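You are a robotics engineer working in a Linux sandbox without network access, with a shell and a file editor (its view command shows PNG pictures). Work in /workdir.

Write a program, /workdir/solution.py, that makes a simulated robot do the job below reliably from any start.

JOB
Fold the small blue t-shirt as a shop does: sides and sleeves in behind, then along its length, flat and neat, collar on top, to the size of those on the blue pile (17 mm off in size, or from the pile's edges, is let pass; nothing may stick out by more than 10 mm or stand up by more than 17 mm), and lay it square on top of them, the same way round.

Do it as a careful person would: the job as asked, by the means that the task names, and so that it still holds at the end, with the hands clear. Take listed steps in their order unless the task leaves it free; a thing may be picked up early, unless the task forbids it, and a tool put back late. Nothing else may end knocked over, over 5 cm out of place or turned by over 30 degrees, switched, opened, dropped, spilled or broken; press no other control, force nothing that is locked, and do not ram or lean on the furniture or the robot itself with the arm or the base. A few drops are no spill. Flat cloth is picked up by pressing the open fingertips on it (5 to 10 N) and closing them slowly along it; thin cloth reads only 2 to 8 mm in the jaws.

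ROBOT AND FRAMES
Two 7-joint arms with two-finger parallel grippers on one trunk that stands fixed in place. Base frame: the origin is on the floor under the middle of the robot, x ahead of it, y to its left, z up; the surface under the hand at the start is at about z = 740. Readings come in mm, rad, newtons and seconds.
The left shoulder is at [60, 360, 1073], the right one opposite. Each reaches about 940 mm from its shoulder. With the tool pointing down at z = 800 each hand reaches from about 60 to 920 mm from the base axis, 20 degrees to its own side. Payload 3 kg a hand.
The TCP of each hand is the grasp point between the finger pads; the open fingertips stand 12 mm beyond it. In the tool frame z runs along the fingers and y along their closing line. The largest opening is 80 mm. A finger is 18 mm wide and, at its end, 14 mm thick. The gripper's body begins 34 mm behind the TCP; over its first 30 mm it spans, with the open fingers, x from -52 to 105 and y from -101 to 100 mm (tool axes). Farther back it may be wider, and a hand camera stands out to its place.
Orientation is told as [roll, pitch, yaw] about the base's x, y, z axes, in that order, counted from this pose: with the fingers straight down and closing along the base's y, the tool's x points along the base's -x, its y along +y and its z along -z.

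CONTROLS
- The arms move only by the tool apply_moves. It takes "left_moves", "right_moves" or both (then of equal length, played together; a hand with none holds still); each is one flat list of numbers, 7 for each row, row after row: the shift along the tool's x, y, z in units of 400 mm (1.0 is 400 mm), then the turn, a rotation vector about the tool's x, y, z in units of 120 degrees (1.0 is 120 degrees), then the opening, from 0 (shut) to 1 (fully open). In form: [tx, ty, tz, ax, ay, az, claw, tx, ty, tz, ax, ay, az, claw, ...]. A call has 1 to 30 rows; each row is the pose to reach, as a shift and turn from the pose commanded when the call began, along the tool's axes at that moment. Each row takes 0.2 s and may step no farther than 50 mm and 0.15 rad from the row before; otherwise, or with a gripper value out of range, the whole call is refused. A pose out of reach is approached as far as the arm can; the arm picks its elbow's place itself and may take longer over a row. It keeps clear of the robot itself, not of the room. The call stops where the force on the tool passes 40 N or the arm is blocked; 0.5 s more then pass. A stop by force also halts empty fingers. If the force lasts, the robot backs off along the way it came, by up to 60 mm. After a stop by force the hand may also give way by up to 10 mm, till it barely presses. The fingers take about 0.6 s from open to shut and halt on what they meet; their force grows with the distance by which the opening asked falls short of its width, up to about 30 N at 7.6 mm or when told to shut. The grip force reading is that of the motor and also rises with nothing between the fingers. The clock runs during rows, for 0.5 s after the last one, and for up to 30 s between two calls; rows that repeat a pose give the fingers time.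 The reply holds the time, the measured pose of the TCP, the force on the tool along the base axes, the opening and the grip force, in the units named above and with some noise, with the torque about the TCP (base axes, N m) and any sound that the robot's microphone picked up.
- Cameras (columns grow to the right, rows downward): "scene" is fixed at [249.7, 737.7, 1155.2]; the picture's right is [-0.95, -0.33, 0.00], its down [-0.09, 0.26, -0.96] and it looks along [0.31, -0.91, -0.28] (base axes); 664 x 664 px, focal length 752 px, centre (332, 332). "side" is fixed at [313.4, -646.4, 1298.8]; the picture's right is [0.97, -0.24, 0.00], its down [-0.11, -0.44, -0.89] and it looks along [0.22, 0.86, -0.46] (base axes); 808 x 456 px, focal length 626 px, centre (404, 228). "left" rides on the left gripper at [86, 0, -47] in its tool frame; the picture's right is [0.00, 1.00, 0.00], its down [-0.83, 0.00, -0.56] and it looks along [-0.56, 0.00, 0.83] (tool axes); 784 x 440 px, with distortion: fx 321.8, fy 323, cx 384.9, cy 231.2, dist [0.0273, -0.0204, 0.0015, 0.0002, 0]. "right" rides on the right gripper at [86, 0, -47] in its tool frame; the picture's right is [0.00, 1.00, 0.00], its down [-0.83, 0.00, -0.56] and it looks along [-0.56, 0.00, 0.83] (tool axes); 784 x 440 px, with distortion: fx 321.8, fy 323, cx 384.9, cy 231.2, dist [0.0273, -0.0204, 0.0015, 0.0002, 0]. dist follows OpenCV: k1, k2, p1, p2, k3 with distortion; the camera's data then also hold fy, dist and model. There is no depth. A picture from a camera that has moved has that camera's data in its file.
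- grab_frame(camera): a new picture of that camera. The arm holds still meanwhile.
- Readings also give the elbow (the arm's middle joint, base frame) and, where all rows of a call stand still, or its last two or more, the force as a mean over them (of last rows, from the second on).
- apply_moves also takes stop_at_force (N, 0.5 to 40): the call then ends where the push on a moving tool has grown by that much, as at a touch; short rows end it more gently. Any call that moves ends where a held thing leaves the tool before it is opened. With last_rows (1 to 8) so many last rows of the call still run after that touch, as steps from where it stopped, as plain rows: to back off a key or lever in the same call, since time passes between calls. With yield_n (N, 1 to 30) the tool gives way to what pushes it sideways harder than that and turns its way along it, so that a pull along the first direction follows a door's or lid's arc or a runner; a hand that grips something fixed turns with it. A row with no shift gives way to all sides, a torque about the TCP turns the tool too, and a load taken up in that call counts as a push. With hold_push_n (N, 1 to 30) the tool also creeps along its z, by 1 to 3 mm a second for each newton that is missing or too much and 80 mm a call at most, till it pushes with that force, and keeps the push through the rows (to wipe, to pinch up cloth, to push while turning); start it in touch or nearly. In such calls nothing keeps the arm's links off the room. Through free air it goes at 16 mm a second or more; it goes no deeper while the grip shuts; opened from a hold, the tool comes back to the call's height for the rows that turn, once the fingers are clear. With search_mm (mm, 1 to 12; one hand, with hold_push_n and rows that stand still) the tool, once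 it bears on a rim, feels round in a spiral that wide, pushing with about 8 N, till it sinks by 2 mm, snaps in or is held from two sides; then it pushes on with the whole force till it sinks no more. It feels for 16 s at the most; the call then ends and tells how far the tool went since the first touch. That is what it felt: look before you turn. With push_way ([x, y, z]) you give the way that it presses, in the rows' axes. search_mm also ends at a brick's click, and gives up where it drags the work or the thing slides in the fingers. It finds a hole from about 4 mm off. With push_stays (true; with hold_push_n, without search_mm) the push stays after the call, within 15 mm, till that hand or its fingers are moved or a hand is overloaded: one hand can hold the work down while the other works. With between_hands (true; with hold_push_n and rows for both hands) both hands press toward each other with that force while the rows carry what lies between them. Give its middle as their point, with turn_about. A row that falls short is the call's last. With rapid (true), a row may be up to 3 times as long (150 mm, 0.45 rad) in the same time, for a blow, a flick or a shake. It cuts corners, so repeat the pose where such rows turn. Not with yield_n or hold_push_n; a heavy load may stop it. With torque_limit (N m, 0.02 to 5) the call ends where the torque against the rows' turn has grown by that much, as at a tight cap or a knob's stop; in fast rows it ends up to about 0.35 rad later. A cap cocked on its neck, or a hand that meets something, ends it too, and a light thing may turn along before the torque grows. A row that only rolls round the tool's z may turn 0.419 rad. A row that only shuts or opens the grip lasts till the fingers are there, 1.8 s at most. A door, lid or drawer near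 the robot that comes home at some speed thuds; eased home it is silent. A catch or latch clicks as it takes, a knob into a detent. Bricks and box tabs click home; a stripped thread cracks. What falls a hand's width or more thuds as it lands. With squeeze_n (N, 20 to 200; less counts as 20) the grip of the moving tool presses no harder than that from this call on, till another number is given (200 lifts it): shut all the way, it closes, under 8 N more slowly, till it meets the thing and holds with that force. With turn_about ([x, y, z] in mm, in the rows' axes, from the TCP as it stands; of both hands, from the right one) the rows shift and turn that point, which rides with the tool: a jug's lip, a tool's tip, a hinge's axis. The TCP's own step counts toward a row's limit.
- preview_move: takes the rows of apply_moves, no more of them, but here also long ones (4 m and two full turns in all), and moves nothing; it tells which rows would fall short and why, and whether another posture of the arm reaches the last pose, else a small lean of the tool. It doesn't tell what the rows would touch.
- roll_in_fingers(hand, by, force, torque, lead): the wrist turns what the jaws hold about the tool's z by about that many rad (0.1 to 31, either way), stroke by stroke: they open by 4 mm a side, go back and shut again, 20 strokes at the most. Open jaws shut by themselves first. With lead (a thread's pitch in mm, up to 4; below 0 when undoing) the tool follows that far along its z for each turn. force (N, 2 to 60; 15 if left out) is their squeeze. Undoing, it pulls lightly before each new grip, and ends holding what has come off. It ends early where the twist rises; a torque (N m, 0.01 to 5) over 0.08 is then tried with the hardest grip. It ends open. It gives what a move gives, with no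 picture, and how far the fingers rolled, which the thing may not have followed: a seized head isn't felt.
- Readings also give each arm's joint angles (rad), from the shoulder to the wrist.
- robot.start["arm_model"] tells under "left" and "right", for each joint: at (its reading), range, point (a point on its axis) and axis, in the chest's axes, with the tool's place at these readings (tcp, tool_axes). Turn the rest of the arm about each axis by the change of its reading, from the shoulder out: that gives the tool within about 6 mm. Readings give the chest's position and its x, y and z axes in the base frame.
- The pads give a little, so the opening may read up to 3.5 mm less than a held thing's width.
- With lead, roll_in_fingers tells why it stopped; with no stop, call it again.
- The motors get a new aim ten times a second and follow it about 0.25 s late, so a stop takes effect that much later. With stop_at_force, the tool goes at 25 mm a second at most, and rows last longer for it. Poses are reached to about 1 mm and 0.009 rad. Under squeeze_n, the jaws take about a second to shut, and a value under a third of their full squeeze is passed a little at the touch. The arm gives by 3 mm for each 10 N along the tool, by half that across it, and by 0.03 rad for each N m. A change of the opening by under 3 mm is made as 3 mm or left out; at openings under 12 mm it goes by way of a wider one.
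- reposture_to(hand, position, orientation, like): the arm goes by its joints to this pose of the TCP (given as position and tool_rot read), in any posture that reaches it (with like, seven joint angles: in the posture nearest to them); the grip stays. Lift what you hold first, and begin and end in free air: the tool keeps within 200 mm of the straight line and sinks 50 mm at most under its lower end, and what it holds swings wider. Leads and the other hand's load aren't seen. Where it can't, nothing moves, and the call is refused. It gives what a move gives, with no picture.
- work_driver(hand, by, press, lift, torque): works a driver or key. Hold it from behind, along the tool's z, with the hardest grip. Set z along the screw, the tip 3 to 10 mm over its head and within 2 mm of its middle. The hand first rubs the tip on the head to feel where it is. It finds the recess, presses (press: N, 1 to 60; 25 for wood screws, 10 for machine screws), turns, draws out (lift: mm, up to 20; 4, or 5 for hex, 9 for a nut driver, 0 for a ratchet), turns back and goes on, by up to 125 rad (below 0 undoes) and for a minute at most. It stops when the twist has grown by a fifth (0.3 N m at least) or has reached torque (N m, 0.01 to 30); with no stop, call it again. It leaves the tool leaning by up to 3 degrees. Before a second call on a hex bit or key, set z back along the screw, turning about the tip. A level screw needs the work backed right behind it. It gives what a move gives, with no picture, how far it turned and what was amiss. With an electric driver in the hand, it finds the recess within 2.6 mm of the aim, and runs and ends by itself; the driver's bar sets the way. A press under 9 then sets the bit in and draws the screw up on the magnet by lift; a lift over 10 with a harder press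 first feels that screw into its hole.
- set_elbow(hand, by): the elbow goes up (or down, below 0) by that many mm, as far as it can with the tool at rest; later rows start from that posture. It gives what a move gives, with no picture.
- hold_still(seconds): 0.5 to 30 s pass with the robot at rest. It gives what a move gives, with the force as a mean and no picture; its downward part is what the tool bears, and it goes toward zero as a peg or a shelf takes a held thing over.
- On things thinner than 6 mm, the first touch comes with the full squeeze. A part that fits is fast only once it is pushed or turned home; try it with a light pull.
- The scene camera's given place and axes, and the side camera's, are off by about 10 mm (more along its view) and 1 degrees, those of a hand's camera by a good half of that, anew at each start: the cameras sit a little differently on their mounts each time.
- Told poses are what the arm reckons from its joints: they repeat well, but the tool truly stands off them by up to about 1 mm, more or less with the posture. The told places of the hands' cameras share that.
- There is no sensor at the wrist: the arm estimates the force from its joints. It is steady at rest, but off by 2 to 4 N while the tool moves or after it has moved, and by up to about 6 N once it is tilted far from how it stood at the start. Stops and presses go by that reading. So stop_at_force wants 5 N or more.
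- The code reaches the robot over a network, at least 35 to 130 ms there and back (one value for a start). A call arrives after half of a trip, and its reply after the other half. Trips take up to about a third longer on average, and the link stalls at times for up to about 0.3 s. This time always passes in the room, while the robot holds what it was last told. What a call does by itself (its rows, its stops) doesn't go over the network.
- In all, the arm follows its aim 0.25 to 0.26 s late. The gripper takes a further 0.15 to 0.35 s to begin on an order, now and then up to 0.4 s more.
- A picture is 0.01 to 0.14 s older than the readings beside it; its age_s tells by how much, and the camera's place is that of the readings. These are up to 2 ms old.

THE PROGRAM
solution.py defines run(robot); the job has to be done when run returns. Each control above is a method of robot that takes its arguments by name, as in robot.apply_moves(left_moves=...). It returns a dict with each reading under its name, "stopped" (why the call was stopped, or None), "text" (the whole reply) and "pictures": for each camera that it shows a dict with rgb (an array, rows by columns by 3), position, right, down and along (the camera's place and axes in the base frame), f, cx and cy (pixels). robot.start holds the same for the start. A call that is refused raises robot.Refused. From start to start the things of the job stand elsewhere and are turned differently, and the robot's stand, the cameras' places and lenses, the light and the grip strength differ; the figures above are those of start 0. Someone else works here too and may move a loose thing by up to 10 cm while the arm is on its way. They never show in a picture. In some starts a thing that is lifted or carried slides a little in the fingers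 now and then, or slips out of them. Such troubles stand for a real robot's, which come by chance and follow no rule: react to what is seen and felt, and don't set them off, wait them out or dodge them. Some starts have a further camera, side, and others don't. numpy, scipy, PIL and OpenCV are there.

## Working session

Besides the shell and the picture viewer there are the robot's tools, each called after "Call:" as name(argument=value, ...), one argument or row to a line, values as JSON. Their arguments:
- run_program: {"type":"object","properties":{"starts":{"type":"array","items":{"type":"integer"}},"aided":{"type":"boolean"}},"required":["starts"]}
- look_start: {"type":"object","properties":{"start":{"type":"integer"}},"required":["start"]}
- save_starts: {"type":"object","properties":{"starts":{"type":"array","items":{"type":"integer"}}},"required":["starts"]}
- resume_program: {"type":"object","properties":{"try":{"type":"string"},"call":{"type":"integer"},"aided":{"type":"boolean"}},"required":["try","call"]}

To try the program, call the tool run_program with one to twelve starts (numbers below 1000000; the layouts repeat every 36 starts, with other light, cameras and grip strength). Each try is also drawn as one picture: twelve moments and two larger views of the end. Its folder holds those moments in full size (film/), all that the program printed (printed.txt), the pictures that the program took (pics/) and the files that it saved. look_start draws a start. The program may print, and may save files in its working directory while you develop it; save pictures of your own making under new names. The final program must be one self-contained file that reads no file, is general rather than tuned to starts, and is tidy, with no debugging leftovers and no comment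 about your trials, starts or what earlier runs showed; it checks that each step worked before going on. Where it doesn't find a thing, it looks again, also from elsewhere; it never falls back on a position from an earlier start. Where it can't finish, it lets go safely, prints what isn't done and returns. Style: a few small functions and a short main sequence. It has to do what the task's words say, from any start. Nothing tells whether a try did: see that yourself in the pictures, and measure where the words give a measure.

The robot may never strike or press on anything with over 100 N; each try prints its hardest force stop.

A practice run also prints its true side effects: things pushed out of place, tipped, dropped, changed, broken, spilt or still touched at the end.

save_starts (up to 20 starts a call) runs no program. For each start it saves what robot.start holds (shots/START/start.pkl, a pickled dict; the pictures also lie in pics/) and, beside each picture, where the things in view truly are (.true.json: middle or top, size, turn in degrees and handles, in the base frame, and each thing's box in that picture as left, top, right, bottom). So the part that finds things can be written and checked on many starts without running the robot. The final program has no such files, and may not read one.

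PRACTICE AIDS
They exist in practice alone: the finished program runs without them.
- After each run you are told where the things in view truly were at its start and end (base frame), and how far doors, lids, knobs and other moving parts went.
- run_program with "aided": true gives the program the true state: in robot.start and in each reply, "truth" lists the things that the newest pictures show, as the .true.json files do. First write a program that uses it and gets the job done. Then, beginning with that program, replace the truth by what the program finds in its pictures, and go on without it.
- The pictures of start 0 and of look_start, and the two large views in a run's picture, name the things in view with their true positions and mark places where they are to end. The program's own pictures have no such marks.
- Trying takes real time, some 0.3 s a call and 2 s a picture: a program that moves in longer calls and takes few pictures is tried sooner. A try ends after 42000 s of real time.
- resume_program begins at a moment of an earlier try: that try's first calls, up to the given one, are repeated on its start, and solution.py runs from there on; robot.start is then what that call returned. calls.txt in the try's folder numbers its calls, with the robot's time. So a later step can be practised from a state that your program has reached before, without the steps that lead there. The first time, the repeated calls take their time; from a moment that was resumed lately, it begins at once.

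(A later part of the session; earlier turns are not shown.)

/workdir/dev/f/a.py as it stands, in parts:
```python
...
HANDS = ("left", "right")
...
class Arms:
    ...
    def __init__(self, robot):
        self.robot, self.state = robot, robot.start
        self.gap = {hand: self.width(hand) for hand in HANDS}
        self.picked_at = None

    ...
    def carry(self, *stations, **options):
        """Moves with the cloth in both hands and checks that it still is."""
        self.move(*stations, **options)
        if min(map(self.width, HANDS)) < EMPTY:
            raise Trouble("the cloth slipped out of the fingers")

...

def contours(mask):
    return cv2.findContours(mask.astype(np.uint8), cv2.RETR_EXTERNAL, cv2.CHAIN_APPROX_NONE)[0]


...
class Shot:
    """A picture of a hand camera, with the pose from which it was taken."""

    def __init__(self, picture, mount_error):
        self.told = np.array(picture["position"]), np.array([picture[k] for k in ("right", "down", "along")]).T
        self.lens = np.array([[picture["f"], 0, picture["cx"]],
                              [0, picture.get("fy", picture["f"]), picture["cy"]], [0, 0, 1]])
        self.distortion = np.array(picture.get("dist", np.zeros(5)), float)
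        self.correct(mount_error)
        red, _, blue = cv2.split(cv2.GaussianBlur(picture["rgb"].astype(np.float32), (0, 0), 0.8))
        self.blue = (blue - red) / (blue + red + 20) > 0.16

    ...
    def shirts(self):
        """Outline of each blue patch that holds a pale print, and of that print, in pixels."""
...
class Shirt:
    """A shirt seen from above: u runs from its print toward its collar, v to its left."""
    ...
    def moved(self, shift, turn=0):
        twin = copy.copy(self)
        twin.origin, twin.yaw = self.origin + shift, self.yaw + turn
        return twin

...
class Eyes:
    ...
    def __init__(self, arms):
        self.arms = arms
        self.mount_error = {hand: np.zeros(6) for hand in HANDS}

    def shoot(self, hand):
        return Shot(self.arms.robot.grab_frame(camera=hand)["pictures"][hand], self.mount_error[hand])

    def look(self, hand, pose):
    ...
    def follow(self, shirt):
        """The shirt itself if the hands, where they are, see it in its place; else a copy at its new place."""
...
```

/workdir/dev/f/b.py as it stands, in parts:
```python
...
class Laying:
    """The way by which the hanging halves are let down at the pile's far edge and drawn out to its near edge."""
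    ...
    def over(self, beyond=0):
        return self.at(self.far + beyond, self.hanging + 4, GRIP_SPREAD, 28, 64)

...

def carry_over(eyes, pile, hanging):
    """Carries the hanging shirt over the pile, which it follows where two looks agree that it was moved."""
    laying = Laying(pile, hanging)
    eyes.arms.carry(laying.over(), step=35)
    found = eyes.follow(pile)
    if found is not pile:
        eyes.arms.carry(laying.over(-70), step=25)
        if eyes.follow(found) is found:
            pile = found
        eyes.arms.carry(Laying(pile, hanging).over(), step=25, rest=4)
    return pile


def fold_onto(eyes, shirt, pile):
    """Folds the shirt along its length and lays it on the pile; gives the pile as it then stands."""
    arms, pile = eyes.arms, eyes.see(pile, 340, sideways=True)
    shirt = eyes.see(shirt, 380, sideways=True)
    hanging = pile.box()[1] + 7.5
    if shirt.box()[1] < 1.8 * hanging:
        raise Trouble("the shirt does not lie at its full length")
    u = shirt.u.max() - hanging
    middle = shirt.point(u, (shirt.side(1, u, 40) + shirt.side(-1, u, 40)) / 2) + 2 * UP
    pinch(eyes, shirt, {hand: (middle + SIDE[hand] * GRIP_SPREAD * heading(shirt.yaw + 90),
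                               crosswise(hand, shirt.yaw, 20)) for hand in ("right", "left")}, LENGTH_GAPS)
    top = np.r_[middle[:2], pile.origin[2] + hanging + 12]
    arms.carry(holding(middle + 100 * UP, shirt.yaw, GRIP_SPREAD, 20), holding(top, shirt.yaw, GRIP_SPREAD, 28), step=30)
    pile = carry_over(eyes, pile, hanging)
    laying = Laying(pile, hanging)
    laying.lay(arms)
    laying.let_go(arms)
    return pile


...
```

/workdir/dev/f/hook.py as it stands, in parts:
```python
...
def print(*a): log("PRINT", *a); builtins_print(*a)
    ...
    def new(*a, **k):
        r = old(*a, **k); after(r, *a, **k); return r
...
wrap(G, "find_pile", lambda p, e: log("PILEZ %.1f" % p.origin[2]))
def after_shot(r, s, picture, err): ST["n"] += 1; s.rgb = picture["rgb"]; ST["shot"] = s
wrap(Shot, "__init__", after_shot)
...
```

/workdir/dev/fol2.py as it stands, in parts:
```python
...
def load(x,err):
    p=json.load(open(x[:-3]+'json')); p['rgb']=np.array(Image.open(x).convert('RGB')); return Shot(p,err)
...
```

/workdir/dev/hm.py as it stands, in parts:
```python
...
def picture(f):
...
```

```bash
cd /workdir; cut -c1-150 runs/028_start727/log.txt | head -20; ls runs/028_start727/pics | grep png | head -24 | tr '\n' ' '; python3 - <<'E'
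from PIL import Image
import glob
f=sorted(glob.glob('runs/028_start727/pics/*.png')); f=[x for x in f if '000_' not in x][:18]
W=Image.new('RGB',(392*4,220*5))
for i,x in enumerate(f): W.paste(Image.open(x).resize((392,220)),(392*(i%4),220*(i//4)))
W.save('dev/m.png')
E
```

```text
start 727
calib right [-1.1, -5.5, 0.8, -0.2, 0.4, 0.1] [591.0, 62.3, 743.9]
PRINT find_shirt: the views of the shirt's print do not agree
calib right [-1.3, -5.4, -0.3, -0.2, 0.4, 0.1] [591.0, 62.1, 744.2]
PRINT find_shirt: the views of the shirt's print do not agree
calib right [-1.3, -5.2, 0.3, -0.2, 0.5, 0.1] [591.1, 62.3, 744.0]
PRINT find_shirt: the views of the shirt's print do not agree
PRINT Not done: the shirt does not lie neatly folded on the pile, as the views of the shirt's print do not agree.
end      #109 t=150 rt=119 | l [ 600.  470. 1030.] w=80.0 | r [ 600. -470. 1030.] w=80.0
000_left.png 000_right.png 000_scene.png 000_side.png 003_right.png 007_right.png 009_right.png 012_right.png 014_right.png 016_right.png 019_right.png 021_right.png 025_left.png 028_left.png 030_left.png 032_left.png 035_left.png 037_left.png 039_left.png 042_left.png 047_right.png 050_right.png 053_right.png 055_right.png 
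```

View /workdir/dev/m.png

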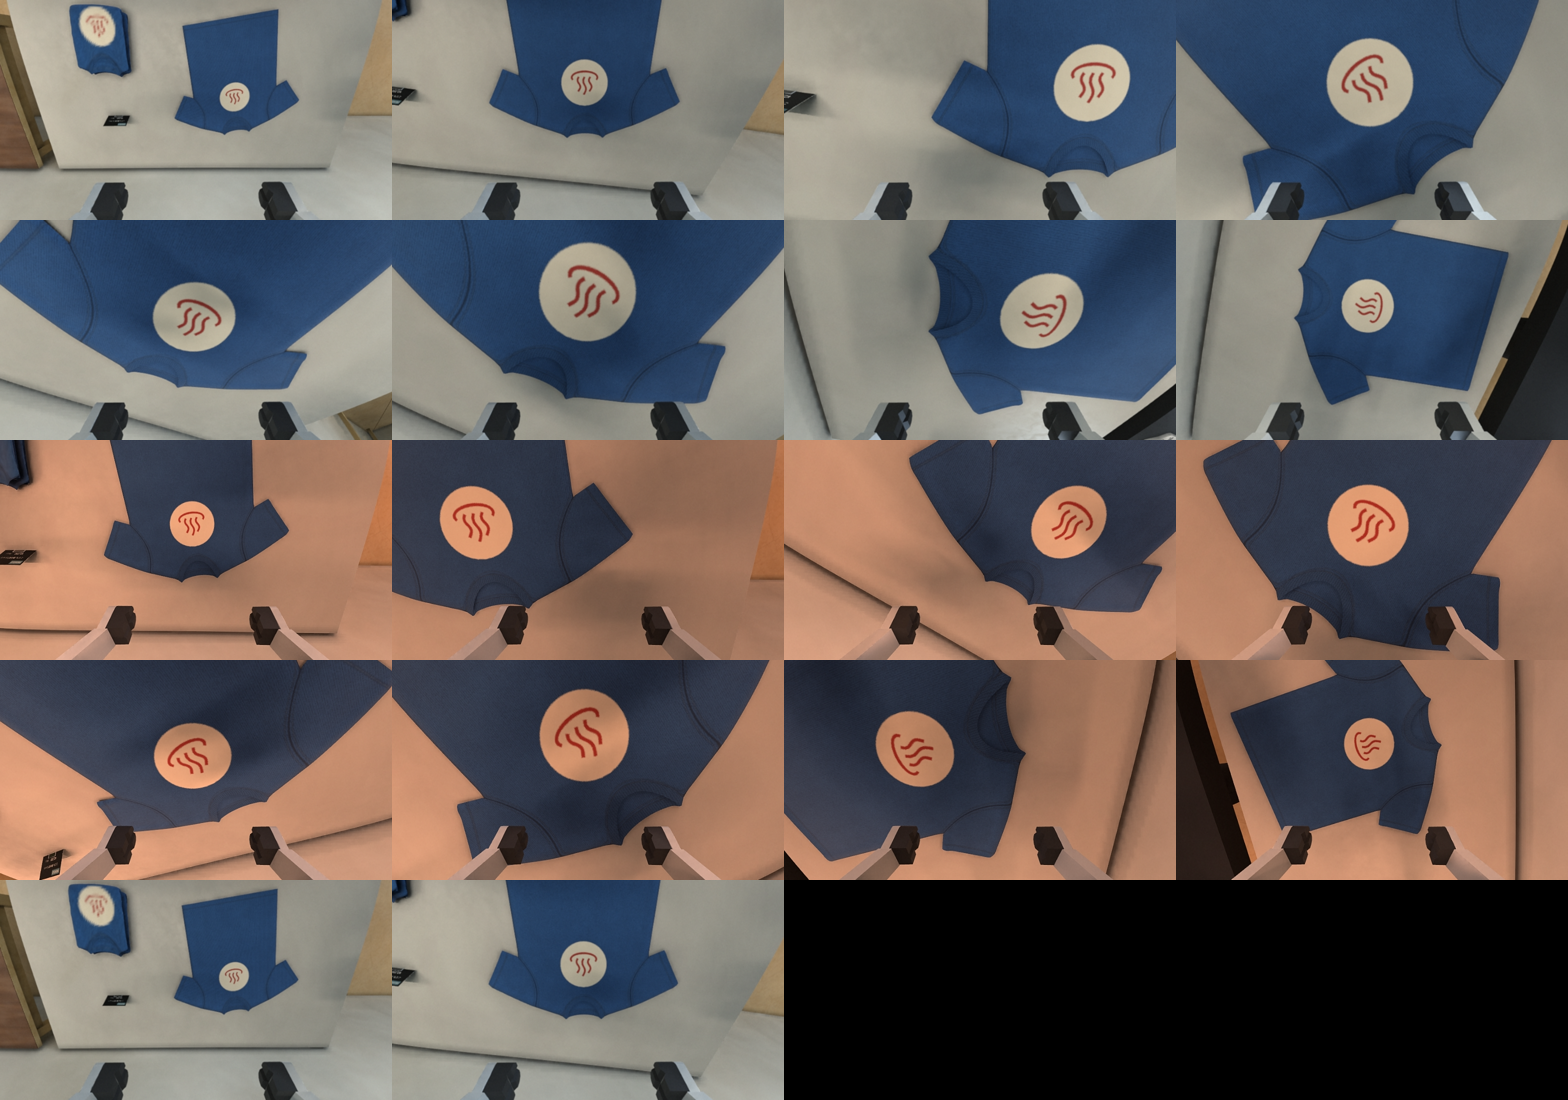

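```bash
cd /workdir/dev; cat > cast.py <<'E'
import glob,json,numpy as np,cv2,pickle
from PIL import Image
rows=[];seen=set()
for d in sorted(glob.glob('/workdir/runs/*start*')):
    s=d.split('start')[-1]
    if s in seen: continue
    for h in ('left','right'):
        f=[x for x in sorted(glob.glob(d+'/pics/*_%s.png'%h)) if '/000_' not in x]
        if len(f)<7: continue
        seen.add(s)
        a=cv2.GaussianBlur(np.array(Image.open(f[1]).convert('RGB')).astype(np.float32),(0,0),0.8)[:305]
        lum=a.sum(2); ref=np.median(a[lum>np.percentile(lum,70)],axis=0)
        idx=(a[...,2]-a[...,0])/(a[...,2]+a[...,0]+20)
        b=a/ref*ref.mean(); ib=(b[...,2]-b[...,0])/(b[...,2]+b[...,0]+20)
        m=cv2.erode((ib>0.15).astype(np.uint8),np.ones((9,9)))>0
        if m.sum()<3000: continue
        a0=np.array(Image.open(d+'/pics/000_%s.png'%h).convert('RGB')).astype(np.float32)[:305]; l0=a0.sum(2); r0=np.median(a0[l0>np.percentile(l0,80)],axis=0)
        rows.append((int(s.split('_')[0]),h[0],*ref,(ref[2]-ref[0])/(ref[2]+ref[0]+20),(r0[2]-r0[0])/(r0[2]+r0[0]+20),*np.percentile(idx[m],[1,50]),*np.percentile(ib[m],[1,50]),np.median(lum[m])/3))
rows.sort(key=lambda r:r[5]); print(len(rows))
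for r in rows[:14]+rows[len(rows)//2:len(rows)//2+2]+rows[-8:]: print("%d %s ref %.0f %.0f %.0f cast %.2f startcast %.2f | raw %.2f %.2f | balanced %.2f %.2f lum %.0f"%r)
A=np.array([r[2:] for r in rows]); print(np.percentile(A,[0,5,50,95,100],axis=0).round(2))
E
python3 cast.py
```

```text
216
727 l ref 158 113 89 cast -0.26 startcast -0.27 | raw 0.10 0.16 | balanced 0.33 0.39 lum 57
554 r ref 174 157 133 cast -0.13 startcast -0.13 | raw 0.27 0.33 | balanced 0.37 0.43 lum 61
8 r ref 181 165 143 cast -0.11 startcast -0.12 | raw 0.29 0.34 | balanced 0.37 0.43 lum 65
576 r ref 171 156 137 cast -0.10 startcast -0.11 | raw 0.28 0.34 | balanced 0.36 0.42 lum 67
546 r ref 132 120 105 cast -0.10 startcast -0.10 | raw 0.28 0.34 | balanced 0.35 0.42 lum 50
556 r ref 194 177 157 cast -0.10 startcast -0.10 | raw 0.32 0.35 | balanced 0.40 0.43 lum 74
624 l ref 163 151 132 cast -0.10 startcast -0.09 | raw 0.26 0.35 | balanced 0.34 0.43 lum 63
583 r ref 173 165 141 cast -0.09 startcast -0.10 | raw 0.29 0.35 | balanced 0.36 0.43 lum 61
656 r ref 180 169 148 cast -0.09 startcast -0.10 | raw 0.31 0.37 | balanced 0.38 0.44 lum 63
581 r ref 178 169 146 cast -0.09 startcast -0.09 | raw 0.31 0.36 | balanced 0.38 0.43 lum 70
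54 r ref 109 100 89 cast -0.09 startcast -0.09 | raw 0.28 0.37 | balanced 0.35 0.43 lum 39
191 l ref 120 112 99 cast -0.09 startcast -0.09 | raw 0.26 0.33 | balanced 0.34 0.40 lum 54
594 l ref 162 153 134 cast -0.09 startcast -0.09 | raw 0.26 0.33 | balanced 0.34 0.40 lum 73
664 r ref 153 142 128 cast -0.08 startcast -0.10 | raw 0.35 0.38 | balanced 0.41 0.44 lum 53
722 r ref 195 194 182 cast -0.03 startcast -0.04 | raw 0.36 0.41 | balanced 0.39 0.43 lum 80
11 r ref 130 127 121 cast -0.03 startcast -0.04 | raw 0.37 0.41 | balanced 0.40 0.44 lum 51
335 r ref 159 173 173 cast 0.04 startcast 0.03 | raw 0.40 0.46 | balanced 0.37 0.44 lum 77
690 r ref 142 150 154 cast 0.04 startcast 0.03 | raw 0.41 0.46 | balanced 0.39 0.44 lum 66
726 r ref 130 140 142 cast 0.04 startcast 0.03 | raw 0.41 0.47 | balanced 0.38 0.44 lum 60
731 l ref 119 128 130 cast 0.04 startcast 0.03 | raw 0.39 0.45 | balanced 0.36 0.42 lum 66
613 l ref 131 142 144 cast 0.04 startcast 0.03 | raw 0.38 0.44 | balanced 0.35 0.41 lum 67
584 l ref 162 175 178 cast 0.04 startcast 0.04 | raw 0.39 0.45 | balanced 0.36 0.42 lum 81
55 r ref 131 143 145 cast 0.05 startcast 0.04 | raw 0.41 0.47 | balanced 0.37 0.44 lum 62
689 l ref 138 149 154 cast 0.05 startcast 0.04 | raw 0.40 0.45 | balanced 0.36 0.41 lum 75
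[[ 7.9390e+01  8.0530e+01  7.6460e+01 -2.6000e-01 -2.7000e-01  1.0000e-01
   1.6000e-01  3.2000e-01  3.9000e-01  3.7940e+01]
 [ 1.1947e+02  1.1806e+02  1.1021e+02 -9.0000e-02 -9.0000e-02  2.8000e-01
   3.5000e-01  3.4000e-01  4.0000e-01  5.1860e+01]
 [ 1.4767e+02  1.4728e+02  1.3821e+02 -3.0000e-02 -4.0000e-02  3.3000e-01
   3.9000e-01  3.6000e-01  4.3000e-01  6.6120e+01]
 [ 1.8580e+02  1.7894e+02  1.7254e+02  3.0000e-02  2.0000e-02  3.9000e-01
   4.5000e-01  4.0000e-01  4.4000e-01  8.3340e+01]
 [ 2.2058e+02  2.0698e+02  2.0463e+02  5.0000e-02  4.0000e-02  4.1000e-01
   4.7000e-01  4.3000e-01  4.6000e-01  1.0575e+02]]
```

```bash
cd /workdir/dev/f; python3 - <<'E'
a=open('a.py').read()
a=a.replace('''    def __init__(self, picture, mount_error):
''','''    def __init__(self, picture, gains, mount_error):
''')
a=a.replace('''cv2.split(cv2.GaussianBlur(picture["rgb"].astype(np.float32), (0, 0), 0.8))
        self.blue = (blue - red) / (blue + red + 20) > 0.16''','''cv2.split(cv2.GaussianBlur(picture["rgb"] * gains, (0, 0), 0.8))
        self.blue = (blue - red) / (blue + red + 20) > 0.19''')
a=a.replace('''def contours(mask):''','''def white_balance(rgb):
    """Gains that turn the brightest part of a picture, which is the table, to a fixed pale grey."""
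    brightness = rgb.sum(axis=2)
    return 145 / np.median(rgb[brightness >= np.percentile(brightness, 80)], axis=0)


def contours(mask):''')
a=a.replace('''        self.mount_error = {hand: np.zeros(6) for hand in HANDS}
''','''        self.gains = {hand: white_balance(arms.robot.start["pictures"][hand]["rgb"]) for hand in HANDS}
        self.mount_error = {hand: np.zeros(6) for hand in HANDS}
''')
a=a.replace('''        return Shot(self.arms.robot.grab_frame(camera=hand)["pictures"][hand], self.mount_error[hand])
''','''        picture = self.arms.robot.grab_frame(camera=hand)["pictures"][hand]
        return Shot(picture, self.gains[hand], self.mount_error[hand])
''')
open('a.py','w').write(a)
b=open('b.py').read()
old=b[b.index('def carry_over'):b.index('def fold_onto')]
new='''def carry_over(eyes, pile, hanging):
    """Carries the hanging shirt over the pile, which it follows where two looks agree that it was moved."""
    def look_at(pile, beyond=0):
        eyes.arms.carry(Laying(pile, hanging).over(beyond), step=35)
        return eyes.follow(pile)

    found = look_at(pile)
    if found is not pile:
        if np.linalg.norm(look_at(pile, -70).origin - found.origin) < 20:
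            pile = look_at(found)
        eyes.arms.carry(Laying(pile, hanging).over(), step=25, rest=4)
    return pile


'''
b=b.replace(old,new)
open('b.py','w').write(b)
h=open('hook.py').read()
h=h.replace("def after_shot(r, s, picture, err):","def after_shot(r, s, picture, *_):")
open('hook.py','w').write(h)
E
cd ..; cat > stress.py <<'E'
import sys,glob,json,numpy as np,cv2
from PIL import Image
exec(open('f/a.py').read())
rng=np.random.default_rng(0)
def pic(x): p=json.load(open(x[:-3]+'json')); p['rgb']=np.array(Image.open(x).convert('RGB')); return p
def spoil(rgb,g,blur,noise):
    a=rgb.astype(np.float32)*np.array(g,np.float32)
    if blur: a=cv2.GaussianBlur(a,(0,0),blur)
    return np.clip(a+rng.normal(0,noise,a.shape),0,255).astype(np.uint8)
K={'none':((1,1,1),0,0),'orange':((1.3,1,.72),0,0),'blue':((.72,1,1.3),0,0),'green':((.8,1.2,.8),0,0),'dark':((.3,.3,.3),0,2),'bright':((1.9,1.9,1.9),0,0),'blur':((1,1,1),2,0),'noise':((1,1,1),0,9),'darknoise':((.4,.4,.4),0,5),'brightblue':((1.2,1.6,2),0,0),'brightorange':((2,1.5,1.1),0,0)}
R={k:[] for k in K}
for d in sorted(glob.glob('/workdir/runs/02[78]*'))[::2]+['/workdir/runs/028_start727']:
    for h in HANDS:
        f=[x for x in sorted(glob.glob(d+'/pics/*_%s.png'%h))]; p0=pic(f[0])
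        for x in (f[1],f[9]) if h=='right' else (f[8],):
            p=pic(x); base=None
            for k,args in K.items():
                s=Shot(dict(p,rgb=spoil(p['rgb'],*args)),white_balance(spoil(p0['rgb'],*args)),np.zeros(6))
                L=[Shirt(s,o,dd,745) for o,dd in s.shirts()]; L=[l for l in L if not l.folded]
                v=np.r_[L[0].origin[:2],L[0].outline.min(0),L[0].outline.max(0),L[0].yaw] if L else None
                if k=='none': base=v if L and L[0].whole else None
                if base is not None: R[k].append(abs(v-base).max() if L else 999)
for k,v in R.items(): print(k,len(v),np.sort(v)[[len(v)//2,-3,-2,-1]].round(1))
E
python3 stress.py; cat om.py
```

```text
none 23 [0. 0. 0. 0.]
orange 23 [0.  0.5 0.9 2.1]
blue 23 [0.  0.2 1.  1.8]
green 23 [0.  0.1 0.8 0.9]
dark 23 [0.8 1.6 2.2 2.4]
bright 23 [1.2 2.  2.1 2.1]
blur 23 [2.4 2.9 3.2 4.7]
noise 23 [1.4 1.9 2.1 2.1]
darknoise 23 [ 1.3  2.3  2.4 12.3]
brightblue 23 [2.4 4.5 4.5 4.9]
brightorange 23 [ 2.6  4.   4.  97.3]
import sys,glob,os,cv2,numpy as np
from sil import ortho
ds=sorted([d for r in sys.argv[1].split(",") for d in glob.glob("/workdir/runs/"+r+"*")],key=lambda d:(d.split("_start")[0],int(d.split("start")[-1].split("_")[0])))
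rows=[]
for which in sys.argv[2].split(","):
    t=[]
    for d in ds:
        fs=sorted(glob.glob(d+"/o?.pkl"))
        if not fs: continue
        f=fs[0] if which=="first" else fs[-1]
        im=ortho(f,0,796)[0]; im=np.clip(im[:,:,::-1]*210./np.percentile(im,90),0,255).astype(np.uint8)
        cv2.rectangle(im,(125-90,150-110),(125+90,150+110),(0,255,255),1); cv2.putText(im,os.path.basename(d).replace("_start","/")+" "+f[-6:-4],(2,12),0,0.45,(0,0,255),1); t.append(im)
    per=min(6,len(t))
    while len(t)%per: t.append(np.zeros_like(t[0]))
    rows+=[np.hstack(t[i:i+per]) for i in range(0,len(t),per)]
cv2.imwrite("m.png",np.vstack(rows))
```

```bash
cd /workdir/dev; python3 om.py 028 first,last; grep -E "SEE|pinched|OUTL|PUSH" ../runs/028_start723/log.txt | cut -c1-140 | tail -22
```

```text
SEE #52 o=[ 368. -331.  775.] yaw=-18.9 u=[-63 155] v=[-92 87] L [81. 85. 85. 86. 87.] R [86. 88. 90. 91. 91.]
SEE #55 o=[574.  35. 746.] yaw=-1.5 u=[-285 159] v=[-255 258] L [164. 164. 164. 240. 151.] R [165. 164. 164. 239. 151.]
SEE #67 o=[574.  35. 746.] yaw=-1.3 u=[-285 159] v=[-256 257] L [165. 164. 165. 239. 150.] R [164. 164. 164. 239. 150.]
pinched  #76 t=121 rt=165 | l [693. 120. 755.] w=4.2 | r [311. 128. 755.] w=3.2
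SEE #84 o=[569.  67. 746.] yaw=-1.1 u=[-284 158] v=[-251 86] L [77. 80. 83. 84. 84.] R [149. 154. 159. 233. 147.]
SEE #88 o=[569.  66. 746.] yaw=-1.4 u=[-282 157] v=[-250 86] L [74. 78. 82. 83. 83.] R [151. 155. 159. 231. 150.]
pinched  #97 t=168 rt=331 | l [684.   3. 755.] w=3.5 | r [309.  14. 756.] w=3.8
SEE #106 o=[573.  64. 746.] yaw=-1.6 u=[-284 154] v=[-93 79] L [76. 74. 76. 76. 76.] R [89. 89. 89. 89. 93.]
SEE #109 o=[ 368. -331.  775.] yaw=-19.2 u=[-63 155] v=[-92 87] L [82. 84. 86. 86. 87.] R [87. 88. 90. 92. 91.]
SEE #112 o=[572.  63. 746.] yaw=-1.8 u=[-290 158] v=[-93 80] L [79. 77. 79. 79. 80.] R [89. 90. 88. 89. 92.]
SEE #124 o=[ 369. -331.  775.] yaw=-19.0 u=[-63 155] v=[-92 87] L [81. 85. 86. 86. 87.] R [86. 88. 90. 92. 91.]
SEE #127 o=[572.  63. 746.] yaw=-1.6 u=[-290 158] v=[-93 82] L [81. 77. 80. 79. 80.] R [88. 89. 88. 88. 93.]
pinched  #136 t=256 rt=682 | l [506. 106. 759.] w=8.6 | r [504.  15. 759.] w=6.7
SEE #157 o=[ 376. -336.  795.] yaw=-18.1 u=[-76 155] v=[-114 88] L [87. 84. 84. 85. 82.] R [ 85.  94. 104. 111. 113.]
OUTLINE #157 L 88 83 84 85 81 R 86 95 107 113 113 near -115 far 116 max 88 115
PUSHED #160 [[-20, -102], [10, -109], [40, -112], [70, -115]]
SEE #163 o=[ 376. -335.  795.] yaw=-17.3 u=[-76 155] v=[-103 88] L [87. 83. 83. 84. 80.] R [ 85.  93.  99. 102.  97.]
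OUTLINE #163 L 88 83 84 85 81 R 85 94 99 100 95 near -115 far 115 max 88 101
PUSHED #166 [[-2, -99], [29, -101], [60, -97]]
SEE #169 o=[ 376. -335.  795.] yaw=-18.2 u=[-75 154] v=[-99 87] L [86. 83. 83. 85. 82.] R [85. 93. 97. 99. 94.]
OUTLINE #169 L 88 83 84 85 80 R 85 93 97 99 94 near -115 far 115 max 88 99
```

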